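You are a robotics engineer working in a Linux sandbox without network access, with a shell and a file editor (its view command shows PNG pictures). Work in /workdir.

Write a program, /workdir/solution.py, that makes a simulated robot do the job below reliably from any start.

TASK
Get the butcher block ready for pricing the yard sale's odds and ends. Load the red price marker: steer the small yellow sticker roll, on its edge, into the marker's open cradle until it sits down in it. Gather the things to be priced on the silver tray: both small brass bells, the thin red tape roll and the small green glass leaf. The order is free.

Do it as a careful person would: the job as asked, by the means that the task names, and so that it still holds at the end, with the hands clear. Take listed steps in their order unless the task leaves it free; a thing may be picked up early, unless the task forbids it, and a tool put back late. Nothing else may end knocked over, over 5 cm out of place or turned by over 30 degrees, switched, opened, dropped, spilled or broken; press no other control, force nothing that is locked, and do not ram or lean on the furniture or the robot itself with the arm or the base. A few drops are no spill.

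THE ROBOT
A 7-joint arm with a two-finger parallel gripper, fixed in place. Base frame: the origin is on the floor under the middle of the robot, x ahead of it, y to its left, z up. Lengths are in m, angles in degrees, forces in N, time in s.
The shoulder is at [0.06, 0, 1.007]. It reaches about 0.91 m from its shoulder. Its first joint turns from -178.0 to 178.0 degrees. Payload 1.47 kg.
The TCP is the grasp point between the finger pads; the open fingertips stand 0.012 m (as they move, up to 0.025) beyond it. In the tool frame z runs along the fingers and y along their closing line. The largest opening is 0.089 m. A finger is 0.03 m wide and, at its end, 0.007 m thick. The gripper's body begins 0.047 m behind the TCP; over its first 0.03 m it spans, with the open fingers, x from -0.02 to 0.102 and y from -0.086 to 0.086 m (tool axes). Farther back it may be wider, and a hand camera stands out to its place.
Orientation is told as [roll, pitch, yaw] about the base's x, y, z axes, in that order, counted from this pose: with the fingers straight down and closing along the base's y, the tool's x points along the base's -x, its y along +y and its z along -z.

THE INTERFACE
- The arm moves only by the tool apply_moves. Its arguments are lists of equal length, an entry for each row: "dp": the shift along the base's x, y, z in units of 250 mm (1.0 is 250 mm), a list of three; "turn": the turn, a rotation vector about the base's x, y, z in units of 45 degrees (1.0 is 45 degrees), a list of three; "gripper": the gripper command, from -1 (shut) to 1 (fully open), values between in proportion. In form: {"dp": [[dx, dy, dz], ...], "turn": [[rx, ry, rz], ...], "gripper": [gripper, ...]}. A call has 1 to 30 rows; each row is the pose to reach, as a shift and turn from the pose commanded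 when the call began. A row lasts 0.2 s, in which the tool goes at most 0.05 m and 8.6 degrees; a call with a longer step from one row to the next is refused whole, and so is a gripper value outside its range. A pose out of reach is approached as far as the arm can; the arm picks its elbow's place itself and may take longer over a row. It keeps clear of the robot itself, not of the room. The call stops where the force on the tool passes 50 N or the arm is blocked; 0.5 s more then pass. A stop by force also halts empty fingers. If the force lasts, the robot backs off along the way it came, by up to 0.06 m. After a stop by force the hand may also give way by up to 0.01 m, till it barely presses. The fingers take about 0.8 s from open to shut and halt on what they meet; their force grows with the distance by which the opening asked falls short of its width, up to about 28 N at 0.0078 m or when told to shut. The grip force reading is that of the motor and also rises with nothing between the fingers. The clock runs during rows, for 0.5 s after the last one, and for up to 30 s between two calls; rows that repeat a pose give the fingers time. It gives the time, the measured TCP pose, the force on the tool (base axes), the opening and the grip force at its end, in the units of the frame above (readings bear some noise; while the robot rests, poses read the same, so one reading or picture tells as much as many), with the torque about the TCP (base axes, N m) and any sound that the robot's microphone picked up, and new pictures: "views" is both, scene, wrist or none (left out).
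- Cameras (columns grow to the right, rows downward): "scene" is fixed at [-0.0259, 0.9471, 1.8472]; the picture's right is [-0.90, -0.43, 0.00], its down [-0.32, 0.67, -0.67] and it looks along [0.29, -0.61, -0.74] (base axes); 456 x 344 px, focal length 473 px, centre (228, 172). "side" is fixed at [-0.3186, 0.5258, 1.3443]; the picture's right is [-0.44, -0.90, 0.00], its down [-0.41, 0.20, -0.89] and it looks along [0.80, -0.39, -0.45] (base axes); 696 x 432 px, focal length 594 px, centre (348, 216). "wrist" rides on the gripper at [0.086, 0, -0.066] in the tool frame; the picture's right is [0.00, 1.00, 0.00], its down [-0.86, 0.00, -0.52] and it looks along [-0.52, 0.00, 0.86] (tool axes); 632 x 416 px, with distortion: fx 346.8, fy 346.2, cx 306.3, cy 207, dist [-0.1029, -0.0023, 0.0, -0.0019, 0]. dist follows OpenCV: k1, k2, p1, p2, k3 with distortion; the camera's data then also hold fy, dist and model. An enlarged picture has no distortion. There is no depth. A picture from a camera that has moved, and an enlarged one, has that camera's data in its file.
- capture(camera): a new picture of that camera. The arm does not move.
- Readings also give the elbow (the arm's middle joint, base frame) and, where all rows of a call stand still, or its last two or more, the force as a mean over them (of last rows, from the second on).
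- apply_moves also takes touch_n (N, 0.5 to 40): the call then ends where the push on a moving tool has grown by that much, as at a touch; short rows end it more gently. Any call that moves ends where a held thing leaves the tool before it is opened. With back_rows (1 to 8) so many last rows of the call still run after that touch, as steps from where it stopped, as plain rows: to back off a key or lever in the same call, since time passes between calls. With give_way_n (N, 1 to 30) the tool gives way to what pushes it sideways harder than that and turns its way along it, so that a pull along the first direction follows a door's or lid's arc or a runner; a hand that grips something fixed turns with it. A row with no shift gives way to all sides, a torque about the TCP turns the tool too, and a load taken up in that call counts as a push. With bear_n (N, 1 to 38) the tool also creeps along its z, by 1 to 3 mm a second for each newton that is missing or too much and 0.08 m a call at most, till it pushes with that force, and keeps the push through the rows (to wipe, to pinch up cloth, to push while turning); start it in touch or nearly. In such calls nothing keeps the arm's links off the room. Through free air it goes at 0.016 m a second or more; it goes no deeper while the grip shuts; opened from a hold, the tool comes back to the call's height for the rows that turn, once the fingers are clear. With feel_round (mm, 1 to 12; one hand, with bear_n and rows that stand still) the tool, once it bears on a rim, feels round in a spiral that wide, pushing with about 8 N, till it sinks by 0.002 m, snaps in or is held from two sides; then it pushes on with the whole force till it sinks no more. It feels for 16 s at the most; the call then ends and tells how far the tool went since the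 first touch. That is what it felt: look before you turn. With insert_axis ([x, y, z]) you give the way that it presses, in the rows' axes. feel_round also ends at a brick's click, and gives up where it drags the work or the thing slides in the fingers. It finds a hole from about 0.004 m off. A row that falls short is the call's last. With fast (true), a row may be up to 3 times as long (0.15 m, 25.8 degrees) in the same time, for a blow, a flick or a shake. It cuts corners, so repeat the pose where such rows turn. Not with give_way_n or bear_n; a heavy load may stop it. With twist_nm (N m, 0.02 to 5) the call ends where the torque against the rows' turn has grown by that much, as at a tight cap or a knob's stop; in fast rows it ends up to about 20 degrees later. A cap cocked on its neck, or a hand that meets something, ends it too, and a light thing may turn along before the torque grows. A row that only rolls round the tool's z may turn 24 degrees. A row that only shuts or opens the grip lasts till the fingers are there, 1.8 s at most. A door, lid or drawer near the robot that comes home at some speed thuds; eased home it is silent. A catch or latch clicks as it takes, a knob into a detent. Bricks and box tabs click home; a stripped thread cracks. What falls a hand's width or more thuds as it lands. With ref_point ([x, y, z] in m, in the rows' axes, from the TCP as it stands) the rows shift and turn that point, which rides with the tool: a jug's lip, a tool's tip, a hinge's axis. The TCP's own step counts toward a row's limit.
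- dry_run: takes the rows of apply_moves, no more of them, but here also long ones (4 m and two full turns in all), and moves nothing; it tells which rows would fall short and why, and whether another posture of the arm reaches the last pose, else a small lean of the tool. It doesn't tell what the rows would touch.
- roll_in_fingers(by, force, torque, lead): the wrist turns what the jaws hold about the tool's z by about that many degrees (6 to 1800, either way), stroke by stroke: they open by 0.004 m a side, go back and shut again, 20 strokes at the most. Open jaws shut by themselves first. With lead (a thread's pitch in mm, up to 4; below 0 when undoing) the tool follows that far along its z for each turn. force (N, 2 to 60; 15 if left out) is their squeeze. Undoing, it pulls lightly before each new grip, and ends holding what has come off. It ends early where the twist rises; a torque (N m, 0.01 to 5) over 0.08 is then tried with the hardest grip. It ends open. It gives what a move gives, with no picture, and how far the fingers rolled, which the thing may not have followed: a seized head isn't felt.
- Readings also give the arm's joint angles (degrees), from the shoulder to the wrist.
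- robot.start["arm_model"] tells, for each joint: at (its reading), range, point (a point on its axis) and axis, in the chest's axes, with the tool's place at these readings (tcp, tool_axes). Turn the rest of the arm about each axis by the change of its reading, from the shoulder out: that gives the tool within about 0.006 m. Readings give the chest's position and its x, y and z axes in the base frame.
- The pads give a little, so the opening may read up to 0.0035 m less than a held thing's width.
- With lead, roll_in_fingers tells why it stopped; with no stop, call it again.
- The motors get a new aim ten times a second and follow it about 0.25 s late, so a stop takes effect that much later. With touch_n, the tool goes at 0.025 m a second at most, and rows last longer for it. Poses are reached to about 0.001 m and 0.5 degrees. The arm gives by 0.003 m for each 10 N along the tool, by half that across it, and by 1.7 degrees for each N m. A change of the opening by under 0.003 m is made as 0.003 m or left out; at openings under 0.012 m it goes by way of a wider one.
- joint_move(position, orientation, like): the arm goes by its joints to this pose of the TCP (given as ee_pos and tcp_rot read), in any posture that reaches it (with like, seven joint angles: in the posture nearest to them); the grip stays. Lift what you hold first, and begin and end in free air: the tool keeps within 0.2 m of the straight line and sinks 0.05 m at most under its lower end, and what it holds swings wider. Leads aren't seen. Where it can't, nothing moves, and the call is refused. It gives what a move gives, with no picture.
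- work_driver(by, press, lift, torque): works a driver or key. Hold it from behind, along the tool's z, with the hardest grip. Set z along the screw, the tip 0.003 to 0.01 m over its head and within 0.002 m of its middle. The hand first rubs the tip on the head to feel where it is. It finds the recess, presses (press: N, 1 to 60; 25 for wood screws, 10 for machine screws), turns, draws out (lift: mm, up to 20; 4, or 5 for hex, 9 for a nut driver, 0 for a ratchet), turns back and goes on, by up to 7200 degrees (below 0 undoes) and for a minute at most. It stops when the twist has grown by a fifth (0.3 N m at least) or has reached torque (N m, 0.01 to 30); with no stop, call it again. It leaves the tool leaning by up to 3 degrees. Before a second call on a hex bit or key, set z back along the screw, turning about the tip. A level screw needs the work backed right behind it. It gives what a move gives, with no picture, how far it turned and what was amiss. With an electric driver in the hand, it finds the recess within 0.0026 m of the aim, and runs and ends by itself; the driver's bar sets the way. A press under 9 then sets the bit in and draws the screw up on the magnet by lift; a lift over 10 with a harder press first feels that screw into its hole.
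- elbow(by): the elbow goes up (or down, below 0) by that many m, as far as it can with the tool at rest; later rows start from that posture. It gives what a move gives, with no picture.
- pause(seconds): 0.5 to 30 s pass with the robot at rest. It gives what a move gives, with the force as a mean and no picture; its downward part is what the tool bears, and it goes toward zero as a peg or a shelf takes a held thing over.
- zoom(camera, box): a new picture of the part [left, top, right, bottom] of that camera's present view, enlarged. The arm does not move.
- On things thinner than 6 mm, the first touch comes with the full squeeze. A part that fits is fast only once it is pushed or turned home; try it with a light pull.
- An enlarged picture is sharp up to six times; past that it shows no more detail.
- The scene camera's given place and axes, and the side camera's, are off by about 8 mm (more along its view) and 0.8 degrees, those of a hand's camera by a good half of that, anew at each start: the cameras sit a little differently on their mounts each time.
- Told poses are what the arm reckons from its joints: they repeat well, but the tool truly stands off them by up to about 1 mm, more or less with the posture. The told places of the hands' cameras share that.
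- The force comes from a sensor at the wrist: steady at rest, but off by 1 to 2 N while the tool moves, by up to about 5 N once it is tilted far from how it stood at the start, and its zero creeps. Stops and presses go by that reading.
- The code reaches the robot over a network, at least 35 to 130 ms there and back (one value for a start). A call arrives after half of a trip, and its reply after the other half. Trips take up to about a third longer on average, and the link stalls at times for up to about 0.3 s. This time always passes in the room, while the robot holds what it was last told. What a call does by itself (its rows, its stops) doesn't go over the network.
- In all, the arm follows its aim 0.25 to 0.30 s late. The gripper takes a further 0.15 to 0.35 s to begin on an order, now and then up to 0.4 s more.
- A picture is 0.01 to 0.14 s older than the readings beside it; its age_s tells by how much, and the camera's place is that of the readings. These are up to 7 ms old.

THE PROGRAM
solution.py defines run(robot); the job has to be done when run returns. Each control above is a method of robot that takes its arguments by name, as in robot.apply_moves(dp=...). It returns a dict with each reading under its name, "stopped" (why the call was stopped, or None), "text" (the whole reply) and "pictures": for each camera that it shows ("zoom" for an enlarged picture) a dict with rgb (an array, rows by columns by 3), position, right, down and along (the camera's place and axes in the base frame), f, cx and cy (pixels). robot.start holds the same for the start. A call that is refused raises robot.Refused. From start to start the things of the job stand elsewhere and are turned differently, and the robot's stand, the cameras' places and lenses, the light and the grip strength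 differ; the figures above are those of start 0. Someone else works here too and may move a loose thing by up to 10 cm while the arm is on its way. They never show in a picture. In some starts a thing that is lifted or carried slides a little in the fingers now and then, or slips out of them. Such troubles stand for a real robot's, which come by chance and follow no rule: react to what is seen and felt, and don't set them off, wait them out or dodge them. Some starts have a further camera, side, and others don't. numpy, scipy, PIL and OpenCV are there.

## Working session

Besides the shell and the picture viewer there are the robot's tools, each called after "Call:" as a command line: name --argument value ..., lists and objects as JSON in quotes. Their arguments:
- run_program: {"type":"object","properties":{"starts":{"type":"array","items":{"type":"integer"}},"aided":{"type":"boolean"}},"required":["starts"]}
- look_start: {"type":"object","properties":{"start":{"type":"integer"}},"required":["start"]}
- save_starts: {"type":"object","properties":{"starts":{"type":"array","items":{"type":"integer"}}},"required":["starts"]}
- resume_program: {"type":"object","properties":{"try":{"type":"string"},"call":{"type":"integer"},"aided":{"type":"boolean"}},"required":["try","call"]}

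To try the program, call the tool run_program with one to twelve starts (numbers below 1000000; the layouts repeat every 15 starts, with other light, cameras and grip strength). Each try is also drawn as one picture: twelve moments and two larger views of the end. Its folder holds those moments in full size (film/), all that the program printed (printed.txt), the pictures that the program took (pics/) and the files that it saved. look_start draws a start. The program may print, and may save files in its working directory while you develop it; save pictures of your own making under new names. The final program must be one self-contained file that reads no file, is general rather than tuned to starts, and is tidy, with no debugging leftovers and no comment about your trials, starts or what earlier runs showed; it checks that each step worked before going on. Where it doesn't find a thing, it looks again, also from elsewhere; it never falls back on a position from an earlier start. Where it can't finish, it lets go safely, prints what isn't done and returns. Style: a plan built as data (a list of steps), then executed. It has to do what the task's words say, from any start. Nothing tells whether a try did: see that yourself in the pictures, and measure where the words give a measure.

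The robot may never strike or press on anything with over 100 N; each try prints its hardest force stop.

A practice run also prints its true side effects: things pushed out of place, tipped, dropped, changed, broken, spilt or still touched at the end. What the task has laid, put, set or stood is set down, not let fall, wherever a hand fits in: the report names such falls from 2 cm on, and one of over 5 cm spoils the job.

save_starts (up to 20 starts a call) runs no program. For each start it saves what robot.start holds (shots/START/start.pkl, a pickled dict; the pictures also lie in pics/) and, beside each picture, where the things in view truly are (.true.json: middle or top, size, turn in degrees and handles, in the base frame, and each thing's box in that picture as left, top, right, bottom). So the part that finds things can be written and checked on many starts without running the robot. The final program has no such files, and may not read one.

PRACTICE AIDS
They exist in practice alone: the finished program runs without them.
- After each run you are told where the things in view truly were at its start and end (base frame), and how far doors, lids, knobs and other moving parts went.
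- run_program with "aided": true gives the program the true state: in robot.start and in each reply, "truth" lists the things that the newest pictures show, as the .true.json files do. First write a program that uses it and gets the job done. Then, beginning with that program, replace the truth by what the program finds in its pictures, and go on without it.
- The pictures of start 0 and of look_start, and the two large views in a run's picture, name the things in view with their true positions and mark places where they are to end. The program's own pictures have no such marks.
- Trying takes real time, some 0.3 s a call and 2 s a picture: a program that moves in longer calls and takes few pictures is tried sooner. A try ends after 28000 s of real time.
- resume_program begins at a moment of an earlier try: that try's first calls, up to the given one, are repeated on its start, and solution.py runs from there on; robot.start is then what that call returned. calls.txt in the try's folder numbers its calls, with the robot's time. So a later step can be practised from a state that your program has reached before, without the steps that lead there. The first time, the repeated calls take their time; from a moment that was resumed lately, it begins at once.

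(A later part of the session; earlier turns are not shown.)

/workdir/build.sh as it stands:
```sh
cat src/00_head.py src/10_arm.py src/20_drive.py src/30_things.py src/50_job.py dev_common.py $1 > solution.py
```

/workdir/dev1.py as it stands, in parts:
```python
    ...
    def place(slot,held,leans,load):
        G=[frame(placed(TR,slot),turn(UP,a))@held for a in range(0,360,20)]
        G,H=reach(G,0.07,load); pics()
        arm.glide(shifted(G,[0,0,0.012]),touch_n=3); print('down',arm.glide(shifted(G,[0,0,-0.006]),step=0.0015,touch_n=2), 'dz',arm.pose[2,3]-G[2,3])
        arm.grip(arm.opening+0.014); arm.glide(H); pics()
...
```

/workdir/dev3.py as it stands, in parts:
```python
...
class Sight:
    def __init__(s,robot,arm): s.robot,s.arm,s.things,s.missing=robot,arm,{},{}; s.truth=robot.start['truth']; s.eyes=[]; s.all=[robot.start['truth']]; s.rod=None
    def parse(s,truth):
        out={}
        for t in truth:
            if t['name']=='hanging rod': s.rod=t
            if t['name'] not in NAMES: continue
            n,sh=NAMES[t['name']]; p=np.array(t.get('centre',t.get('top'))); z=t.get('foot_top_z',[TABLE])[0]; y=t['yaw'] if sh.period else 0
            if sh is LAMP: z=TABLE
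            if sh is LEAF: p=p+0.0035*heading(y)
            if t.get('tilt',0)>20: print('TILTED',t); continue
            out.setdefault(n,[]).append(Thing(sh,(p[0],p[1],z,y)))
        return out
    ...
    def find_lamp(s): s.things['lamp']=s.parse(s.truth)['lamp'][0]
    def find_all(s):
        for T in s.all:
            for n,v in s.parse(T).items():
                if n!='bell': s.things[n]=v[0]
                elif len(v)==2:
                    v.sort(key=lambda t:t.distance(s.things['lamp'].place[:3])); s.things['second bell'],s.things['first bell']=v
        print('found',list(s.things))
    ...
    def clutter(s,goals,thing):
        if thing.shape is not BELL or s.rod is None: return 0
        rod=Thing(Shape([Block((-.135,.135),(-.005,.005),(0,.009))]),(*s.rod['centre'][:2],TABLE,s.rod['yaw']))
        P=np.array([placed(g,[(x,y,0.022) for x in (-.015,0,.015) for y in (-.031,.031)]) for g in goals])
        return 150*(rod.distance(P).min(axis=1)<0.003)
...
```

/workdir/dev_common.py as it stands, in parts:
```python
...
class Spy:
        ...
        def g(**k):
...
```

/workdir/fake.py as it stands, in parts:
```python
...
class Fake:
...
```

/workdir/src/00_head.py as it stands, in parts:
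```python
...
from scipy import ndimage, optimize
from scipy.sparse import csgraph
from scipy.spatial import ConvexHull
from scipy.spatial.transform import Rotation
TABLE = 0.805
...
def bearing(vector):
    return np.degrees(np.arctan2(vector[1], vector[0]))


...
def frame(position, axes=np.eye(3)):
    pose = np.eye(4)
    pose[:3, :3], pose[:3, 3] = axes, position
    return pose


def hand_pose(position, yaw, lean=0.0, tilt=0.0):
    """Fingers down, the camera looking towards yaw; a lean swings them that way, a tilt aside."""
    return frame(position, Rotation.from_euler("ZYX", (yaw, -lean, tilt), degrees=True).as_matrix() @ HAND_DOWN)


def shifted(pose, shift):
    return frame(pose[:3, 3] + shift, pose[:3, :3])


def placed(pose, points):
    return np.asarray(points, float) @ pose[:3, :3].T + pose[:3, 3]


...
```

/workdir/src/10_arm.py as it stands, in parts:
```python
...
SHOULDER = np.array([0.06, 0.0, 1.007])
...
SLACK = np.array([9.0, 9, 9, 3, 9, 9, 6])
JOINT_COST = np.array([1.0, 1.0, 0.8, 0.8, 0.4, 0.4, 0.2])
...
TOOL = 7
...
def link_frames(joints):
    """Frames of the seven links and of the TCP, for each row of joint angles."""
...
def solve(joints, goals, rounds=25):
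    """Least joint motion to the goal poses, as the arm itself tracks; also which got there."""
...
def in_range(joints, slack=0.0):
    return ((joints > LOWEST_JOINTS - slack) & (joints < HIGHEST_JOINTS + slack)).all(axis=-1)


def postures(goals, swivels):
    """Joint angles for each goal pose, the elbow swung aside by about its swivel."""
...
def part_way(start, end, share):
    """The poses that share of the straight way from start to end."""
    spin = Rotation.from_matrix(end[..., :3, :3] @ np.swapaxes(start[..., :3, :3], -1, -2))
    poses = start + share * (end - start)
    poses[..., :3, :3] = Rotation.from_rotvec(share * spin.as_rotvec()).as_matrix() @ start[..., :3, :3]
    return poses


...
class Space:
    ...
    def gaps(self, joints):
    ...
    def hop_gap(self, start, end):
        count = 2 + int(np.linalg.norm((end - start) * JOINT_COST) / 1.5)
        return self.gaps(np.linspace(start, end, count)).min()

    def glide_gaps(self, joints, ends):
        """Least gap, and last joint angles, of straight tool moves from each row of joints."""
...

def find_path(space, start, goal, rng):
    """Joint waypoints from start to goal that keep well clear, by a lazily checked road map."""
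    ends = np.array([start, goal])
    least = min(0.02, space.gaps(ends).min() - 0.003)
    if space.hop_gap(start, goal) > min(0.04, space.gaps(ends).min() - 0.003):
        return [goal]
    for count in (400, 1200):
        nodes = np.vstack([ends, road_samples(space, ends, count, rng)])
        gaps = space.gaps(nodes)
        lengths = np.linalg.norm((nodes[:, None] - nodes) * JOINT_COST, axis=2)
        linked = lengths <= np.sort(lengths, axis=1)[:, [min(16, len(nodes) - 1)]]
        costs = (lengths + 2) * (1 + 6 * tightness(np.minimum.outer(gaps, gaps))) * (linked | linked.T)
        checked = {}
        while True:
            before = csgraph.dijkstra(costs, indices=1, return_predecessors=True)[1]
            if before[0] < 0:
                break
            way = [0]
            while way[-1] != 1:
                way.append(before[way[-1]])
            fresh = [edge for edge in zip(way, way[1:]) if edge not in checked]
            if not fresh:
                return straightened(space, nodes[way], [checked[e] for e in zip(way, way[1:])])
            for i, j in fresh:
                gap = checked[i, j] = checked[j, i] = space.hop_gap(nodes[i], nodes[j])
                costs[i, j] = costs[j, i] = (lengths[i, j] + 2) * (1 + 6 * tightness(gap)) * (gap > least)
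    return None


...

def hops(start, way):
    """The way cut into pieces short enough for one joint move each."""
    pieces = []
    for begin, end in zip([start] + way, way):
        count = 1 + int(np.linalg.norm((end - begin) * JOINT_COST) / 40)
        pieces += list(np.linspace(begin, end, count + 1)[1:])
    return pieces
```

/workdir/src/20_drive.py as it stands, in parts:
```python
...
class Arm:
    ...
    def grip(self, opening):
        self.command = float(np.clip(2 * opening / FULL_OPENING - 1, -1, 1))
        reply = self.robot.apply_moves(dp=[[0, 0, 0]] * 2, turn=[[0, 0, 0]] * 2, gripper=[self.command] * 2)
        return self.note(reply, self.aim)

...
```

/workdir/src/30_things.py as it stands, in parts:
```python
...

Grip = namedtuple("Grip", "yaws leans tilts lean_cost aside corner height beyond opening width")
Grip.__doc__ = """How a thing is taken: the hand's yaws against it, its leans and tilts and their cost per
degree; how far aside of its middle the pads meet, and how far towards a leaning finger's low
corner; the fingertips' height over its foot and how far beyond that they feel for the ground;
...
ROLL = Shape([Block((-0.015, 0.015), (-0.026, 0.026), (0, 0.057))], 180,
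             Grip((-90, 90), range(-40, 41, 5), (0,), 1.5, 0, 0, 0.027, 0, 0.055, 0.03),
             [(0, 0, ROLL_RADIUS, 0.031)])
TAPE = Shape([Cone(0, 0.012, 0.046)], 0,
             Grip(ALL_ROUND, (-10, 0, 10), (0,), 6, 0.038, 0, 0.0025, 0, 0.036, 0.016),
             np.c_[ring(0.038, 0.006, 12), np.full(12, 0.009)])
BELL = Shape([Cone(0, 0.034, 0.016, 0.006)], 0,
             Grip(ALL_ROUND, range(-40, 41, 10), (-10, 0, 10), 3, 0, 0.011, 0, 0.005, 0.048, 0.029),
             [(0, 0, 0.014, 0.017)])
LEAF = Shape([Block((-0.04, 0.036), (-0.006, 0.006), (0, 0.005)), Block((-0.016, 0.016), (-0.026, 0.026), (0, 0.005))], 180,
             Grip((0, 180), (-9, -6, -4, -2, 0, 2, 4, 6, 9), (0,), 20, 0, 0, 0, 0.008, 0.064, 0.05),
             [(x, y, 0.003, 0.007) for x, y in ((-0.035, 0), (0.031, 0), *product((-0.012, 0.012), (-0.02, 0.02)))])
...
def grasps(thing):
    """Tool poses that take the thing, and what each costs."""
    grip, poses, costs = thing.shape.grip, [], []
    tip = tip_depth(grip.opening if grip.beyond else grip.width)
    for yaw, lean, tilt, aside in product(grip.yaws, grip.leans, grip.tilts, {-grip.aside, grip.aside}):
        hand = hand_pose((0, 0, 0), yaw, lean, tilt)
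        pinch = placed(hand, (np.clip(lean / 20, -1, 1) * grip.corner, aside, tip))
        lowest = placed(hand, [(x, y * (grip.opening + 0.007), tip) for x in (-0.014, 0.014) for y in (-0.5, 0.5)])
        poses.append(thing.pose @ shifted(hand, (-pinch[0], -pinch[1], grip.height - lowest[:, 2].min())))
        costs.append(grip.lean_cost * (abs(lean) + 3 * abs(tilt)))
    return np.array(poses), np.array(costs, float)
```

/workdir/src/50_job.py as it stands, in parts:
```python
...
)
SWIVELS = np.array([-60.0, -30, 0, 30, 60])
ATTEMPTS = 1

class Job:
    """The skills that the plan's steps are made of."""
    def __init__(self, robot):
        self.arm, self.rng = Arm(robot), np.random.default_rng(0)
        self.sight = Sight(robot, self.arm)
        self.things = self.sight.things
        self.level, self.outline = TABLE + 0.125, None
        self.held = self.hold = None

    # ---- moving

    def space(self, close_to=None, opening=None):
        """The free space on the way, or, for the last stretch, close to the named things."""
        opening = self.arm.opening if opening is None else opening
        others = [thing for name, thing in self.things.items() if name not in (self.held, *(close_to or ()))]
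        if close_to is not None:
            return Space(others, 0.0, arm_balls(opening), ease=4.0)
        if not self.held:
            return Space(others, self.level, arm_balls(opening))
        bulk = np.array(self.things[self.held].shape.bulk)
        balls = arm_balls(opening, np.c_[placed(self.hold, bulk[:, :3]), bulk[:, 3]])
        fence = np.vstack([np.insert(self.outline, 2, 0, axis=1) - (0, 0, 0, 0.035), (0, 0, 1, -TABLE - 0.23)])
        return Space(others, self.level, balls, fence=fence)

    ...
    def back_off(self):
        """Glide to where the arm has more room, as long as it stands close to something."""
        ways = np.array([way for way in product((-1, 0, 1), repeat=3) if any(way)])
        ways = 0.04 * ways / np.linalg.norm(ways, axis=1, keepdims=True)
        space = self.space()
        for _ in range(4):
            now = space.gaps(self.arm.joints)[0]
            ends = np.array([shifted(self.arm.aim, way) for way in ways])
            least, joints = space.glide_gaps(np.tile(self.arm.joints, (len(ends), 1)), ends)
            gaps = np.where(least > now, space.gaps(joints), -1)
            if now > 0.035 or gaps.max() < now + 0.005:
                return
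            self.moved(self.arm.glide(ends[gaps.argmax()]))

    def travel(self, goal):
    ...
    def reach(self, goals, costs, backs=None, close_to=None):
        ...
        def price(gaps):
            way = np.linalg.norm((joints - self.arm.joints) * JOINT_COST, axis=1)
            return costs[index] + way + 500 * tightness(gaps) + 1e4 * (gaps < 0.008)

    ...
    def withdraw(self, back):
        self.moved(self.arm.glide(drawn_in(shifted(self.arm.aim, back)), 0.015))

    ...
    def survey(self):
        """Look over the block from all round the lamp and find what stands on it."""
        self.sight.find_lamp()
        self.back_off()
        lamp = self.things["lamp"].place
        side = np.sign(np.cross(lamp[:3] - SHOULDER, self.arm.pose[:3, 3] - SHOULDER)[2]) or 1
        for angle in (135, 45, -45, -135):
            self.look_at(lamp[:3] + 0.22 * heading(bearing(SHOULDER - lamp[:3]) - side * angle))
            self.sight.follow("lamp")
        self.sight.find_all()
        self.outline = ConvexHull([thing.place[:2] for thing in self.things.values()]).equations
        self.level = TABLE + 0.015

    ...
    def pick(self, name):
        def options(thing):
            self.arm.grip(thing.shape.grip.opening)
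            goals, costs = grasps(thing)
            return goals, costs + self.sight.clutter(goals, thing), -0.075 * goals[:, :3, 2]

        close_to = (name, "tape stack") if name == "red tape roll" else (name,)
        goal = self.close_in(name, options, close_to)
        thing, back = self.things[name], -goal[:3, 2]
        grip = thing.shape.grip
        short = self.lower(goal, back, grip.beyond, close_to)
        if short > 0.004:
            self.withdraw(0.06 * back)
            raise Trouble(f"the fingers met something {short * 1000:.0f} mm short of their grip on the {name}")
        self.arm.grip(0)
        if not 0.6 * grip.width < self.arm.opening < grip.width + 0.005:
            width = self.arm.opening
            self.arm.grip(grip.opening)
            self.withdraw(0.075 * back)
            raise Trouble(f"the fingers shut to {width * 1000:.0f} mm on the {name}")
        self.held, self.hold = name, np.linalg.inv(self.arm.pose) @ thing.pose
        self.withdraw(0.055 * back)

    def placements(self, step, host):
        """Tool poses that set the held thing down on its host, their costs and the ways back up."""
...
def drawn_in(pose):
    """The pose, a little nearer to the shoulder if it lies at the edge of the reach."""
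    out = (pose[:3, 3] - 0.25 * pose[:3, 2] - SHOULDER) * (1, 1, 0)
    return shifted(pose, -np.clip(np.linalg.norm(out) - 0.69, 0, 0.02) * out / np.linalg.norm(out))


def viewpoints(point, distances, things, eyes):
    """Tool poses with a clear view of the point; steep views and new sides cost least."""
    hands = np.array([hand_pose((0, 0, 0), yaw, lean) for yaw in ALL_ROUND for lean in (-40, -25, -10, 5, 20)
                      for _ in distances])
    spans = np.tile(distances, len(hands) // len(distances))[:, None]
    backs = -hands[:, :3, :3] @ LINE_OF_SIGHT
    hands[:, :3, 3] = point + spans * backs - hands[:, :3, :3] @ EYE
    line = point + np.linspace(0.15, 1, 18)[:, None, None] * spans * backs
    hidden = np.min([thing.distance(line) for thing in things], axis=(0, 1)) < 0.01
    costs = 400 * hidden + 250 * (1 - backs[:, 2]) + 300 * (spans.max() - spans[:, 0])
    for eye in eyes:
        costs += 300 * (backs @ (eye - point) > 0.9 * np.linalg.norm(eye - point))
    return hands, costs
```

```bash
cd /workdir && python3 - <<'E'
s=open('src/10_arm.py').read()
a=s.index('def find_path'); b=s.index('def hops')
s=s[:a]+'''def effort(joints, others):
    return np.linalg.norm((others - joints) * JOINT_COST, axis=-1)


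class Route:
    """The search for a way between two postures that keeps a wanted gap, except close to its ends."""

    def __init__(self, space, start, goal, wanted):
        self.space, self.ends, self.wanted = space, np.array([start, goal]), wanted
        self.end_gaps = space.gaps(self.ends) - 0.004

    def free_part(self, start, end):
        """The postures on the straight way from start to end, as far as it is free; and if all of it is."""
        line = np.linspace(start, end, 2 + int(effort(start, end) / 1.5))[1:]
        needed = (self.end_gaps + 0.04 * self.wanted * effort(line[:, None], self.ends)).min(axis=1)
        for first in range(0, len(line), 24):
            part = slice(first, first + 24)
            tight = self.space.gaps(line[part]) < np.minimum(needed[part], self.wanted)
            if tight.any():
                return line[:first + tight.argmax()], False
        return line, True

    def search(self, targets):
        """Grow a tree from either end towards the targets until the two meet."""
        trees = [[[end]] for end in self.ends]
        for count, target in enumerate([self.ends[1], *targets]):
            tips = []
            for tree in trees[::-1 if count % 2 else 1]:
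                branch = tree[np.argmin(effort(target, np.array([branch[-1] for branch in tree])))]
                line, arrived = self.free_part(branch[-1], target)
                line = line if arrived else line[:-2]
                tree += [branch + [joints] for joints in line[::-10]]
                if not len(line):
                    break
                target = line[-1]
                tips.append(branch + [target])
            if len(tips) == 2 and arrived:
                first, second = tips[::-1 if count % 2 else 1]
                return first + second[-2::-1]
        return None

    def shorten(self, way, rng):
        """Cut the way's corners, and draw the remaining ones in."""
        for _ in range(40):
            way = self.skipping(way)
            if len(way) == 2:
                break
            i = rng.integers(1, len(way) - 1)
            pull = rng.random() * way[i - 1] + rng.random() * way[i + 1]
            corner = way[i] + rng.random(7) * (0.5 * (way[i - 1] + way[i + 1]) - way[i])
            if self.free_part(way[i - 1], corner)[1] and self.free_part(corner, way[i + 1])[1]:
                way[i] = corner
        return way[1:]

    def skipping(self, way):
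        kept, i = way[:1], 0
        while i < len(way) - 1:
            i = next(j for j in range(len(way) - 1, i, -1) if j == i + 1 or self.free_part(way[i], way[j])[1])
            kept.append(way[i])
        return kept


def find_path(space, start, goal, rng):
    """Joint waypoints from start to goal with as wide a gap as can be had, or None."""
    for wanted, count in ((0.04, 300), (0.028, 400), (0.018, 600)):
        route = Route(space, start, goal, wanted)
        way = route.search(way_samples(space, route.ends, count, rng))
        if way:
            return route.shorten(way, rng)
    return None


def way_samples(space, ends, count, rng):
    """Free postures with the fingers about down, at or within the reach of the two ends."""
    seeds = ends[0] + rng.random((count, 1)) * (ends[1] - ends[0])
    seeds += rng.normal(size=(count, 7)) * [14, 0, 14, 0, 0, 0, 40]
    goals, heights = link_frames(seeds)[:, TOOL], link_frames(ends)[:, TOOL, 2, 3]
    for goal in goals:
        out = goal[:2, 3] - SHOULDER[:2]
        reach = rng.uniform(0.2, max(0.35, np.linalg.norm(out) + 0.03))
        height = rng.uniform(heights.min() - 0.06, heights.max() + 0.05)
        upright = hand_pose((*SHOULDER[:2] + reach * out / np.linalg.norm(out), height), bearing(-goal[:2, 0]),
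                            rng.normal() * 8)
        goal[:] = frame(upright[:3, 3], part_way(goal, upright, min(1.0, 2 * rng.random()))[:3, :3])
    joints, reached = solve(seeds, goals)
    joints = joints[reached & in_range(joints, SLACK)]
    return joints[space.gaps(joints) > 0.015] if len(joints) else joints


'''+s[b:]
s=s.replace('''        for _ in range(40):
            way = self.skipping(way)
            if len(way) == 2:
                break
            i = rng.integers(1, len(way) - 1)
            pull = rng.random() * way[i - 1] + rng.random() * way[i + 1]
            corner = way[i] + rng.random(7) * (0.5 * (way[i - 1] + way[i + 1]) - way[i])
            if self.free_part(way[i - 1], corner)[1] and self.free_part(corner, way[i + 1])[1]:
                way[i] = corner
        return way[1:]
''','''        for _ in range(4):
            way = self.skipping(way)
            for i in list(range(1, len(way) - 1)) * 6:
                straight = way[i - 1] + rng.uniform(0.2, 0.8) * (way[i + 1] - way[i - 1])
                corner = way[i] + rng.random(7) ** 2 * (straight - way[i])
                if self.free_part(way[i - 1], corner)[1] and self.free_part(corner, way[i + 1])[1]:
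                    way[i] = corner
        return self.skipping(way)[1:]
''')
s=s.replace("1 + int(np.linalg.norm((end - begin) * JOINT_COST) / 40)","1 + int(effort(begin, end) / 40)")
s=s.replace("2 + int(np.linalg.norm((end - start) * JOINT_COST) / 1.5)","2 + int(effort(start, end) / 1.5)")
s=s.replace("from scipy.sparse import csgraph\n","")
open('src/10_arm.py','w').write(s)
s=open('src/00_head.py').read().replace("from scipy.sparse import csgraph\n",""); open('src/00_head.py','w').write(s)
s=open('src/50_job.py').read()
s=s.replace("""            way = np.linalg.norm((joints - self.arm.joints) * JOINT_COST, axis=1)
            return costs[index] + way + 500""","""            return costs[index] + 0.4 * effort(self.arm.joints, joints) + 400""")
s=s.replace("""        fence = np.vstack([np.insert(self.outline, 2, 0, axis=1) - (0, 0, 0, 0.035), (0, 0, 1, -TABLE - 0.23)])
""","""        outline = ConvexHull(self.sight.ground).equations
        fence = np.vstack([np.insert(outline, 2, 0, axis=1) - (0, 0, 0, 0.04), (0, 0, 1, -TABLE - 0.23)])
""")
s=s.replace("self.level, self.outline = TABLE + 0.125, None","self.level = TABLE + 0.125")
s=s.replace("        self.outline = ConvexHull([thing.place[:2] for thing in self.things.values()]).equations\n","")
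open('src/50_job.py','w').write(s)
s=open('dev3.py').read()
s=s.replace("    def parse(s,truth):","""    @property
    def ground(s):
        s.g=getattr(s,'g',[])+[t.place[:2] for t in s.things.values()]
        if 'tray' in s.things: s.g+=list(placed(s.things['tray'].pose,[(x,y,0) for x in (-.1,.1) for y in (-.07,.07)])[:,:2])
        return s.g
    def parse(s,truth):""")
open('dev3.py','w').write(s)
E
sh build.sh dev3.py; (OMP_NUM_THREADS=1 python3 fake.py 0 6 11 > v/f1.txt 2>&1 &  V=1 OMP_NUM_THREADS=1 python3 fake.py 14 > v/f2.txt 2>&1; wait); cat v/f1.txt v/f2.txt | grep -v "^STEP\|^found\|^DONE"
```

```text
== start 0
    grasp price sticker roll yaw 90 lean 20 [ 99. -16. -68. 148.   5.  28. 116.]
    grasp small brass bell yaw 120 lean 30 [ 37.  55.  30.  65. -50.  86. 132.]
    grasp small brass bell yaw 120 lean 10 [-30.  49.  52.  88. -31.  64.  87.]
    grasp electrical tape roll yaw -120 lean 0 [ 33. -32. -35. 150. -20.  59. -46.]
    grasp leaf suncatcher yaw -150 lean 0 [-24.  53.  31.  67. -26.  67. -23.]
robot time 207 calls 123 least lamp gap 0.018 cpu 24
== start 6
    path [ -65.   10.   -1.   82.   19.  124. -151.] [ -2.  11.  40.  84. -24. 124. 153.] ends [0.05 0.05] -> None 0.7s
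    path [ -65.   10.   -1.   82.   19.  124. -151.] [  1.   2.  40.  94. -25. 117. 141.] ends [0.05 0.05] -> None 0.8s
    path [ -65.   10.   -1.   82.   19.  124. -151.] [-59. -17.  87.  96. -14. 111. 126.] ends [0.05  0.048] -> None 0.8s
    path [ -65.   10.   -1.   82.   19.  124. -151.] [  4. -10.  37. 105. -25. 108. 127.] ends [0.05  0.047] -> None 1.2s
GAVE UP there is no free way to the place
robot time 10 calls 8 least lamp gap 0.036 cpu 5
== start 11
    grasp price sticker roll yaw -90 lean 20 [ -0.  -2.  22. 141.  32.  38. -94.]
    grasp small brass bell yaw -150 lean 0 [ 46.  67. -29.  40.  27.  78.  -3.]
    grasp small brass bell yaw 135 lean 20 [-14.  61.  31.  52. -12.  85.  53.]
    grasp electrical tape roll yaw -135 lean 0 [-12. -15.   0. 142.   0.  54. -57.]
    grasp leaf suncatcher yaw -150 lean 4 [-21.  66.  30.  41. -26.  74. -32.]
robot time 208 calls 123 least lamp gap 0.018 cpu 26
== start 14
    path [-42. -16.  23. 108.   6.  87. 160.] [-31.  33.  33.  64.  20.  70. -69.] ends [0.05  0.048] -> [0.049, 0.047] 0.3s
    path [-31.  33.  33.  64.  20.  70. -69.] [ -45.   29.   33.   62.   16.  120. -127.] ends [0.048 0.05 ] -> [0.04, 0.043] 0.2s
    path [ -45.   29.   33.   62.   16.  120. -127.] [ -9.  -7.  51. 100.  13.  78. -50.] ends [0.05  0.047] -> None 1.1s
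    path [ -45.   29.   33.   62.   16.  120. -127.] [ -3.  -9.  46. 101.  15.  81. -65.] ends [0.05 0.05] -> [0.025, 0.018, 0.019, 0.034] 1.3s
    path [ -3.  -9.  46. 101.  15.  81. -65.] [ 51.  40.  -3.  46. -37.  85.  79.] ends [0.05  0.035] -> [0.043, 0.03] 0.7s
    path [ 51.  40.  -3.  46. -37.  85.  79.] [ 66. -11. -41. 136.  16.  45. 104.] ends [0.035 0.041] -> [0.028, 0.03, 0.032] 1.9s
    grasp price sticker roll yaw 90 lean 20 [ 70.   3. -42. 137.  34.  36.  92.]
    path [ 68.  -8. -42. 136.  19.  42. 102.] [ 67. -25. -24. 138. -11.  65. 140.] ends [0.051 0.04 ] -> [0.024] 0.7s
    path [ 67. -25. -23. 136. -11.  68. 140.] [ 32.  55.  24.  61. -65.  61.  89.] ends [0.049 0.04 ] -> [0.028, 0.028] 1.4s
    grasp small brass bell yaw 165 lean 40 [ 32.  67.  22.  47. -66.  58.  85.]
    path [ 32.  58.  24.  58. -65.  60.  89.] [ 37.  37.  38.  89. -50.  94. 144.] ends [0.04  0.039] -> [0.039] 0.5s
    path [ 44.  42.  37.  80. -50.  99. 145.] [-12.  49.  32.  61. -14.  78.  75.] ends [0.038 0.02 ] -> [0.038, 0.035, 0.018, 0.039, 0.02] 2.7s
    grasp small brass bell yaw 120 lean 10 [-12.  51.  31.  70. -16.  67.  76.]
    path [-12.  49.  32.  64. -15.  75.  75.] [ 45.  15.   0. 113.   4.  42. 161.] ends [0.031 0.034] -> [0.03, 0.034, 0.044, 0.028, 0.034] 1.4s
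    path [ 45.  12.   0. 115.   4.  44. 160.] [ -3. -20.   0. 133.   0.  67. 117.] ends [0.033 0.038] -> [0.028, 0.029, 0.031] 1.3s
    grasp electrical tape roll yaw 60 lean 0 [ -3. -15.   0. 142.   0.  54. 117.]
    path [ -3. -19.   0. 136.   0.  64. 117.] [ 46.  29.  -0.  89.   0.  62. -61.] ends [0.027 0.037] -> [0.027, 0.021, 0.027, 0.035] 1.8s
    path [ 46.  29.  -0.  87.   0.  64. -61.] [ -6.  52.   0.  50.   1.  76. -36.] ends [0.032 0.051] -> [0.021, 0.02, 0.02, 0.051] 2.5s
    grasp leaf suncatcher yaw -150 lean 2 [ -6.  64.   0.  41.   1.  73. -36.]
    path [ -6.  53.   0.  52.   1.  73. -36.] [ 26.  29.  34.  96. -20.  59.  49.] ends [0.037 0.035] -> [0.026, 0.019, 0.019, 0.035] 1.8s
    path [ 25.  28.  35.  96. -19.  61.  49.] [ 20.  13.  37.  85. -26.  67.  47.] ends [0.039 0.047] -> [0.039, 0.046] 0.2s
robot time 198 calls 116 least lamp gap 0.018 cpu 25
```

```bash
cd /workdir && sed -i 's/height = rng.uniform(heights.min() - 0.06, heights.max() + 0.05)/height = rng.uniform(space.level + 0.04, heights.max() + 0.06)/' src/10_arm.py && sh build.sh dev3.py && cat > t4.py <<'E'
from fake import *
for i in map(int,sys.argv[1:]):
    f=Fake(i); job=Job(f); job.sight.find_lamp(); job.sight.find_all(); job.level=0.82
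    for name in ['sticker roll','first bell','second bell']:
        th=job.things[name]; job.arm.opening=th.shape.grip.opening
        goals,costs=grasps(th); sw=np.arange(-90,91,15.)
        idx=np.repeat(np.arange(len(goals)),len(sw)); S=np.tile(sw,len(goals)); J,ok=postures(goals[idx],S); idx,J,S=idx[ok],J[ok],S[ok]
        lean=np.degrees(np.arccos(np.clip(-goals[idx,2,2],-1,1))).round(); g=job.space((name,)).gaps(J); out=[]
        for l in (0,10,20,30,40):
            k=np.where(abs(lean-l)<0.5)[0]
            if not len(k): out.append(f'{l}: -'); continue
            k=k[np.argsort(-g[k])[:60]]
            hov=np.array([drawn_in(shifted(x,-0.075*x[:3,2])) for x in goals[idx[k]]]); p,H=job.space((name,)).glide_gaps(J[k],hov); gg=np.min([g[k],p,job.space().gaps(H)],0); b=gg.argmax()
            out.append('%d: %.3f/%.3f sw%d'%(l,g[k].max(),gg[b],S[k][b]))
        print(i,name[:7],' | '.join(out))
E
(OMP_NUM_THREADS=1 python3 t4.py 0 1 2 3 6 > v/f1.txt 2>&1 &  OMP_NUM_THREADS=1 python3 t4.py 5 9 11 14 4 > v/f2.txt 2>&1; wait); cat v/f1.txt v/f2.txt | grep -v "^found"
```

```text
0 sticker 0: 0.041/0.025 sw-45 | 10: 0.044/0.027 sw-45 | 20: 0.046/0.040 sw45 | 30: 0.040/0.040 sw-90 | 40: 0.028/0.028 sw30
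0 first b 0: 0.015/0.014 sw30 | 10: 0.024/0.019 sw30 | 20: 0.038/0.030 sw-30 | 30: 0.041/0.038 sw-45 | 40: 0.041/0.039 sw-45
0 second  0: 0.013/0.004 sw-45 | 10: 0.037/0.037 sw-60 | 20: 0.029/0.029 sw-45 | 30: 0.032/0.025 sw-45 | 40: 0.028/0.021 sw-45
1 sticker 0: 0.041/0.025 sw-45 | 10: 0.044/0.027 sw-45 | 20: 0.046/0.040 sw45 | 30: 0.040/0.040 sw-90 | 40: 0.028/0.028 sw30
1 first b 0: 0.013/0.013 sw30 | 10: 0.019/0.019 sw30 | 20: 0.028/0.021 sw30 | 30: 0.038/0.038 sw-15 | 40: 0.040/0.039 sw-45
1 second  0: 0.013/0.004 sw-45 | 10: 0.037/0.037 sw-60 | 20: 0.029/0.029 sw-45 | 30: 0.032/0.025 sw-45 | 40: 0.028/0.021 sw-45
2 sticker 0: 0.041/0.025 sw0 | 10: 0.044/0.027 sw-15 | 20: 0.046/0.040 sw90 | 30: 0.049/0.049 sw60 | 40: 0.032/0.031 sw0
2 first b 0: - | 10: 0.038/0.006 sw-15 | 20: 0.040/0.024 sw30 | 30: 0.040/0.033 sw-30 | 40: 0.040/0.039 sw-30
2 second  0: 0.007/-0.003 sw-45 | 10: 0.033/0.027 sw-60 | 20: 0.029/0.029 sw-45 | 30: 0.032/0.025 sw-15 | 40: 0.028/0.021 sw30
3 sticker 0: 0.041/0.025 sw45 | 10: 0.043/0.027 sw60 | 20: 0.041/0.040 sw60 | 30: 0.040/0.040 sw-90 | 40: 0.040/0.040 sw-45
3 first b 0: 0.037/0.025 sw15 | 10: 0.045/0.040 sw-45 | 20: 0.046/0.040 sw-45 | 30: 0.048/0.042 sw-45 | 40: 0.049/0.046 sw-45
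3 second  0: 0.014/0.011 sw-45 | 10: 0.037/0.037 sw-45 | 20: 0.022/0.022 sw-30 | 30: 0.019/0.019 sw15 | 40: 0.017/0.017 sw-45
6 sticker 0: 0.027/-0.020 sw60 | 10: 0.028/-0.011 sw-45 | 20: 0.040/0.027 sw-15 | 30: 0.038/0.038 sw0 | 40: 0.028/0.028 sw45
6 first b 0: - | 10: - | 20: 0.079/0.058 sw-45 | 30: 0.089/0.035 sw-30 | 40: 0.062/0.011 sw-30
6 second  0: 0.037/0.023 sw90 | 10: 0.037/0.037 sw15 | 20: 0.029/0.029 sw-15 | 30: 0.032/0.032 sw75 | 40: 0.035/0.035 sw-75
5 sticker 0: 0.041/0.025 sw-45 | 10: 0.044/0.027 sw-45 | 20: 0.046/0.040 sw45 | 30: 0.040/0.040 sw-90 | 40: 0.028/0.028 sw30
5 first b 0: - | 10: 0.018/0.006 sw45 | 20: 0.040/0.022 sw30 | 30: 0.040/0.024 sw-15 | 40: 0.039/0.035 sw-15
5 second  0: 0.013/0.004 sw-45 | 10: 0.037/0.037 sw-60 | 20: 0.029/0.029 sw-45 | 30: 0.032/0.025 sw-45 | 40: 0.028/0.021 sw-45
9 sticker 0: 0.041/0.025 sw-45 | 10: 0.044/0.027 sw-45 | 20: 0.046/0.040 sw45 | 30: 0.040/0.040 sw-90 | 40: 0.028/0.028 sw30
9 first b 0: - | 10: 0.039/0.024 sw45 | 20: 0.030/0.021 sw30 | 30: 0.038/0.020 sw-30 | 40: 0.040/0.032 sw-30
9 second  0: 0.013/0.004 sw-45 | 10: 0.037/0.037 sw-60 | 20: 0.029/0.029 sw-45 | 30: 0.032/0.025 sw-45 | 40: 0.028/0.021 sw-45
11 sticker 0: 0.041/0.025 sw30 | 10: 0.044/0.028 sw-90 | 20: 0.046/0.042 sw-75 | 30: 0.045/0.040 sw45 | 40: 0.037/0.037 sw-15
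11 first b 0: 0.044/0.037 sw45 | 10: 0.046/0.036 sw45 | 20: 0.049/0.044 sw-45 | 30: 0.047/0.042 sw-45 | 40: 0.051/0.044 sw-45
11 second  0: 0.004/0.001 sw-45 | 10: 0.033/0.032 sw-45 | 20: 0.029/0.022 sw-30 | 30: 0.019/0.019 sw0 | 40: 0.017/0.017 sw-45
14 sticker 0: 0.041/0.025 sw-75 | 10: 0.044/0.028 sw-90 | 20: 0.043/0.040 sw-75 | 30: 0.042/0.040 sw90 | 40: 0.035/0.032 sw0
14 first b 0: - | 10: - | 20: - | 30: -0.001/-0.001 sw45 | 40: 0.043/0.043 sw-45
14 second  0: 0.009/0.007 sw-45 | 10: 0.033/0.033 sw-45 | 20: 0.022/0.022 sw0 | 30: 0.019/0.019 sw-60 | 40: 0.017/0.017 sw-60
4 sticker 0: 0.041/0.018 sw-75 | 10: 0.044/0.027 sw-30 | 20: 0.040/0.040 sw60 | 30: 0.040/0.040 sw-90 | 40: 0.028/0.028 sw30
4 first b 0: 0.017/0.015 sw30 | 10: 0.038/0.022 sw-45 | 20: 0.039/0.031 sw-45 | 30: 0.042/0.038 sw-45 | 40: 0.041/0.038 sw-45
4 second  0: 0.019/0.014 sw-45 | 10: 0.037/0.037 sw-45 | 20: 0.029/0.029 sw-45 | 30: 0.032/0.025 sw15 | 40: 0.028/0.021 sw30
```

```bash
cd /workdir && python3 - <<'E'
s=open('src/30_things.py').read()
s=s.replace('"yaws leans tilts lean_cost','"yaws leans lean_cost')
s=s.replace("its leans and tilts and their cost per\ndegree;","its leans and what ten degrees of\nlean cost;")
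s=s.replace("range(-40, 41, 5), (0,), 1.5,","range(-40, 41, 5), 6,").replace("(-10, 0, 10), (0,), 6,","(-10, 0, 10), 80,")
s=s.replace("range(-40, 41, 10), (-10, 0, 10), 3,","range(-45, 46, 5), 25,").replace("4, 6, 9), (0,), 20,","4, 6, 9), 500,")
s=s.replace("for yaw, lean, tilt, aside in product(grip.yaws, grip.leans, grip.tilts,","for yaw, lean, aside in product(grip.yaws, grip.leans,")
s=s.replace("yaw, lean, tilt)","yaw, lean)")
s=s.replace("""        lowest = placed(hand, [(x, y * (grip.opening + 0.007), tip) for x in (-0.014, 0.014) for y in (-0.5, 0.5)])
        poses.append(thing.pose @ shifted(hand, (-pinch[0], -pinch[1], grip.height - lowest[:, 2].min())))
        costs.append(grip.lean_cost * (abs(lean) + 3 * abs(tilt)))""","""        lowest = placed(hand, (np.sign(lean) * 0.014, 0, tip))
        poses.append(thing.pose @ shifted(hand, (-pinch[0], -pinch[1], grip.height - lowest[2])))
        costs.append(grip.lean_cost * (lean / 10) ** 2)""")
open('src/30_things.py','w').write(s)
s=open('src/00_head.py').read()
s=s.replace('def hand_pose(position, yaw, lean=0.0, tilt=0.0):','def hand_pose(position, yaw, lean=0.0):').replace('swings them that way, a tilt aside.','swings them that way.').replace('Rotation.from_euler("ZYX", (yaw, -lean, tilt), degrees=True)','Rotation.from_euler("ZY", (yaw, -lean), degrees=True)')
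open('src/00_head.py','w').write(s)
s=open('src/50_job.py').read()
s=s.replace("np.array([-60.0, -30, 0, 30, 60])","np.array([-70.0, -45, -20, 0, 25, 45, 70])").replace("ATTEMPTS = 1","ATTEMPTS = 4")
s=s.replace("self.held = self.hold = None\n","self.held = self.hold = None\n        self.misses = []\n")
s=s.replace("""            return goals, costs + self.sight.clutter(goals, thing), -0.075 * goals[:, :3, 2]
""","""            for miss in self.misses:
                alike = np.abs(goals[:, :3, 1] @ miss[:3, 1]) > 0.9
                costs += 250 * (alike & (np.linalg.norm((goals - miss)[:, :3, 3], axis=1) < 0.025))
            return goals, costs + self.sight.clutter(goals, thing), -0.075 * goals[:, :3, 2]
""")
s=s.replace("        grip = thing.shape.grip\n        short =","        grip = thing.shape.grip\n        self.misses.append(goal)\n        short =")
s=s.replace("        self.withdraw(0.055 * back)\n","        self.withdraw(0.055 * back)\n        self.misses.clear()\n")
open('src/50_job.py','w').write(s)
E
sh build.sh dev3.py; (OMP_NUM_THREADS=1 python3 fake.py 0 1 2 3 4 5 6 7 > v/f1.txt 2>&1 &  OMP_NUM_THREADS=1 python3 fake.py 8 9 10 11 12 13 14 > v/f2.txt 2>&1; wait); cat v/f1.txt v/f2.txt | grep -v "^STEP\|^found\|^DONE" | sed 's/ *grasp.* \(.*\) yaw \(.*\) lean \([0-9]*\).*/\1 \2\/\3;/' | awk '{printf "%s ", $0} /robot time/{print ""}'
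```

```text
== start 0 roll 90/20; bell 75/0; bell 120/10; roll -120/0; suncatcher -150/0; robot time 210 calls 125 least lamp gap 0.018 cpu 28 
== start 1     path [  56.  -43.  -10.  130.   -7.   92. -132.] [-90. -43. 113.  65.   3.  76.  67.] ends [0.042 0.05 ] -> None 1.9s roll -90/20; bell -165/15; bell -60/10; roll 60/0; suncatcher -150/0; robot time 210 calls 125 least lamp gap 0.019 cpu 29 
== start 2     path [-85. -41. 108.  62.   8. 129. 127.] [-118.   -5.   74.   98.   34.  111. -131.] ends [0.041 0.05 ] -> None 1.1s     path [-85. -41. 108.  62.   8. 129. 127.] [ -92.  -16.   40.  109.   41.  108. -126.] ends [0.041 0.05 ] -> None 1.1s     path [-85. -41. 108.  62.   8. 129. 127.] [ -76.   11.   45.   87.   22.  113. -131.] ends [0.041 0.05 ] -> None 1.0s     path [-85. -41. 108.  62.   8. 129. 127.] [ -73.   -2.   32.   98.   31.  109. -128.] ends [0.041 0.05 ] -> None 0.8s GAVE UP there is no free way to the place robot time 14 calls 10 least lamp gap 0.023 cpu 7 
== start 3 roll 90/20; bell 90/10; bell 120/10; roll -135/0; suncatcher 30/2; robot time 201 calls 118 least lamp gap 0.018 cpu 28 
== start 4 roll -90/20; bell -90/10; bell 150/10; roll -150/0; suncatcher -150/0; robot time 204 calls 120 least lamp gap 0.018 cpu 31 
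== start 5 roll 90/20; bell 150/25;     path [  45.   66.   20.   25.  -14.  115. -171.] [-27.  42.  49.  82. -22.  72. -99.] ends [0.038 0.021] -> None 1.8s     path [  45.   66.   20.   25.  -14.  115. -171.] [-27.  42.  49.  82. -22.  72.  81.] ends [0.038 0.021] -> None 1.3s     path [  45.   66.   20.   25.  -14.  115. -171.] [ -27.   45.   48.   78.  -18.   74. -102.] ends [0.038 0.033] -> None 1.5s     path [  45.   66.   20.   25.  -14.  115. -171.] [-30.  40.  49.  87. -21.  67.  96.] ends [0.038 0.023] -> None 2.3s second bell: there is no free way to the place bell -60/10; roll 60/0; suncatcher -150/0; robot time 213 calls 127 least lamp gap 0.018 cpu 34 
== start 6     path [ -65.   10.   -1.   82.   19.  124. -151.] [-25.   3.  67.  94. -26. 118. 142.] ends [0.05 0.05] -> None 0.8s     path [ -65.   10.   -1.   82.   19.  124. -151.] [ 11.   9.  25.  84. -22. 123. 151.] ends [0.05 0.05] -> None 1.1s     path [ -65.   10.   -1.   82.   19.  124. -151.] [ 14.   1.  26.  94. -25. 117. 140.] ends [0.05 0.05] -> None 1.0s     path [ -65.   10.   -1.   82.   19.  124. -151.] [-83. -30.  95.  86.  -2. 117. 125.] ends [0.05  0.049] -> None 0.7s GAVE UP there is no free way to the place robot time 10 calls 8 least lamp gap 0.036 cpu 5 
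== start 7     path [  55.  -44.  -12.  133.   -8.   90. -133.] [-90. -43. 113.  65.   3.  76.  67.] ends [0.042 0.05 ] -> None 1.3s roll -90/20; bell -90/10;     path [ 48.  81.  21.  -2. -28. 108. -44.] [  53.   20.   -1.  106.   -8.   46. -138.] ends [0.039 0.029] -> None 1.9s     path [ 48.  81.  21.  -2. -28. 108. -44.] [  54.   21.   -1.  104.  -10.   49. -121.] ends [0.039 0.029] -> None 1.8s     path [ 48.  81.  21.  -2. -28. 108. -44.] [  54.   22.   -1.  101.  -11.   53. -105.] ends [0.039 0.028] -> None 2.0s     path [ 48.  81.  21.  -2. -28. 108. -44.] [ 55.  28.  -1.  91. -10.  66. -61.] ends [0.039 0.027] -> None 1.9s first bell: there is no free way to the place     path [ 48.  81.  21.  -2. -28. 108. -44.] [  53.   20.   -1.  106.   -8.   46. -138.] ends [0.039 0.029] -> None 1.8s     path [ 48.  81.  21.  -2. -28. 108. -44.] [  54.   21.   -1.  104.  -10.   49. -121.] ends [0.039 0.029] -> None 2.0s     path [ 48.  81.  21.  -2. -28. 108. -44.] [  54.   22.   -1.  101.  -11.   53. -105.] ends [0.039 0.028] -> None 2.1s     path [ 48.  81.  21.  -2. -28. 108. -44.] [ 55.  28.  -1.  91. -10.  66. -61.] ends [0.039 0.027] -> None 1.9s first bell: there is no free way to the place     path [ 48.  81.  21.  -2. -28. 108. -44.] [  53.   20.   -1.  106.   -8.   46. -138.] ends [0.039 0.029] -> None 2.0s     path [ 48.  81.  21.  -2. -28. 108. -44.] [  54.   21.   -1.  104.  -10.   49. -121.] ends [0.039 0.029] -> None 1.7s     path [ 48.  81.  21.  -2. -28. 108. -44.] [  54.   22.   -1.  101.  -11.   53. -105.] ends [0.039 0.028] -> None 1.7s     path [ 48.  81.  21.  -2. -28. 108. -44.] [ 55.  28.  -1.  91. -10.  66. -61.] ends [0.039 0.027] -> None 1.6s first bell: there is no free way to the place     path [ 48.  81.  21.  -2. -28. 108. -44.] [  53.   20.   -1.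  106.   -8.   46. -138.] ends [0.039 0.029] -> None 1.6s     path [ 48.  81.  21.  -2. -28. 108. -44.] [  54.   21.   -1.  104.  -10.   49. -121.] ends [0.039 0.029] -> None 1.7s     path [ 48.  81.  21.  -2. -28. 108. -44.] [  54.   22.   -1.  101.  -11.   53. -105.] ends [0.039 0.028] -> None 1.9s     path [ 48.  81.  21.  -2. -28. 108. -44.] [ 55.  28.  -1.  91. -10.  66. -61.] ends [0.039 0.027] -> None 1.9s first bell: there is no free way to the place NOT DONE first bell robot time 70 calls 43 least lamp gap 0.028 cpu 43 
== start 8     path [-85. -41. 108.  62.   8. 129. 127.] [-118.   -5.   74.   98.   34.  111. -131.] ends [0.041 0.05 ] -> None 1.3s     path [-85. -41. 108.  62.   8. 129. 127.] [ -92.  -16.   40.  109.   41.  108. -126.] ends [0.041 0.05 ] -> None 1.1s     path [-85. -41. 108.  62.   8. 129. 127.] [ -76.   11.   45.   87.   22.  113. -131.] ends [0.041 0.05 ] -> None 1.0s     path [-85. -41. 108.  62.   8. 129. 127.] [ -73.   -2.   32.   98.   31.  109. -128.] ends [0.041 0.05 ] -> None 0.9s GAVE UP there is no free way to the place robot time 13 calls 9 least lamp gap 0.028 cpu 7 
== start 9     path [-91. -45. 111.  51.  13. 134. 130.] [-107.   -9.   66.  100.   39.  110. -129.] ends [0.05 0.05] -> None 1.1s     path [-91. -45. 111.  51.  13. 134. 130.] [-150.  -18.  106.   87.   41.  122. -143.] ends [0.05 0.05] -> None 1.1s     path [-91. -45. 111.  51.  13. 134. 130.] [-160.  -30.  111.   72.   43.  133. -157.] ends [0.05 0.05] -> None 1.1s     path [-91. -45. 111.  51.  13. 134. 130.] [ -68.    8.   41.   89.   25.  111. -128.] ends [0.05 0.05] -> None 0.9s GAVE UP there is no free way to the place robot time 14 calls 9 least lamp gap 0.028 cpu 7 
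== start 10 roll 90/15;     path [ 70. -43. -24. 147. -17.  74. 146.] [ 57.  59. -46.  47.  38.  90.  -6.] ends [0.049 0.028] -> None 4.3s bell 75/10; bell -60/15; roll 60/0; suncatcher -150/0; robot time 211 calls 125 least lamp gap 0.018 cpu 35 
== start 11 roll -90/20; bell -90/0;     path [  43.   23.    0.   96.   -0.   61. -122.] [-16.  59.  46.  48. -31.  91.  47.] ends [0.038 0.032] -> None 3.3s     path [  43.   23.    0.   96.   -0.   61. -122.] [-14.  59.  46.  47. -33.  94.  32.] ends [0.038 0.031] -> None 3.3s bell 150/15; roll -135/0; suncatcher -150/4; robot time 211 calls 125 least lamp gap 0.018 cpu 38 
== start 12     path [-85. -41. 108.  62.   8. 129. 127.] [-118.   -5.   74.   98.   34.  111. -131.] ends [0.041 0.05 ] -> None 1.1s     path [-85. -41. 108.  62.   8. 129. 127.] [ -92.  -16.   40.  109.   41.  108. -126.] ends [0.041 0.05 ] -> None 1.1s     path [-85. -41. 108.  62.   8. 129. 127.] [ -76.   11.   45.   87.   22.  113. -131.] ends [0.041 0.05 ] -> None 0.9s     path [-85. -41. 108.  62.   8. 129. 127.] [ -73.   -2.   32.   98.   31.  109. -128.] ends [0.041 0.05 ] -> None 1.0s GAVE UP there is no free way to the place robot time 14 calls 10 least lamp gap 0.028 cpu 7 
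== start 13 roll 90/20; bell -150/5; bell -60/10; roll 45/0; suncatcher -150/2; robot time 202 calls 119 least lamp gap 0.018 cpu 27 
== start 14 roll 90/20; bell 165/35; bell 120/10; roll 45/0; suncatcher -150/2; robot time 204 calls 120 least lamp gap 0.018 cpu 28 
```

```bash
cd /workdir && cat > t5.py <<'E'
from fake import *
f=Fake(2); job=Job(f); job.sight.find_lamp(); sp=job.space(); rng=np.random.default_rng(0)
a=np.array([-85.,-41,108,62,8,129,127]); b=np.array([-76.,11,45,87,22,113,-131])
print(link_frames([a,b])[:,TOOL,:3,3], sp.gaps(np.linspace(a,b,12)).round(3))
S=way_samples(sp,np.array([a,b]),400,rng); print(len(S)); print(S[:6].round())
f=Fake(6); job=Job(f); job.sight.find_lamp(); sp=job.space(); rng=np.random.default_rng(0)
a=np.array([-65.,10,-1,82,19,124,-151]); b=np.array([11.,9,25,84,-22,123,151])
print(link_frames([a,b])[:,TOOL,:3,3], sp.gaps(np.linspace(a,b,12)).round(3))
S=way_samples(sp,np.array([a,b]),400,rng); print(len(S)); print(S[:6].round())
E
python3 t5.py
```

```text
[[ 0.3522  0.3065  1.1182]
 [ 0.4383 -0.1355  1.1155]] [ 0.04  -0.002 -0.03  -0.047 -0.062 -0.086 -0.072 -0.055 -0.037 -0.029  0.023  0.05 ]
73
[[ -94.  -46.   41.  105.   31.  112. -158.]
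 [ -89.  -68.   21.  150.   33.  100. -108.]
 [ -95.  -57.   33.  130.   29.  102. -137.]
 [ -93.  -47.   29.  118.   25.  102.  -47.]
 [ -86.  -32.   38.  120.   28.  107.  -64.]
 [-106.  -40.   40.  126.   29.  101. -101.]]
[[ 0.2821 -0.3     1.1208]
 [ 0.4106  0.1281  1.1202]] [ 0.05   0.019  0.012 -0.04  -0.086 -0.146 -0.145 -0.109 -0.048  0.007  0.023  0.05 ]
67
[[ -73.  -14.   -2.  110.    6.   95. -148.]
 [-103.  -50.    6.  136.    5.   95. -154.]
 [ -65.  -17.  -10.  105.    7.  103.  -85.]
 [ -84.  -17.   15.  129.   -1.   70.  -68.]
 [  -1.    8.   21.   71.   -6.  123.  -17.]
 [ -62.  -19.    3.  132.   -0.   67.  -98.]]
```

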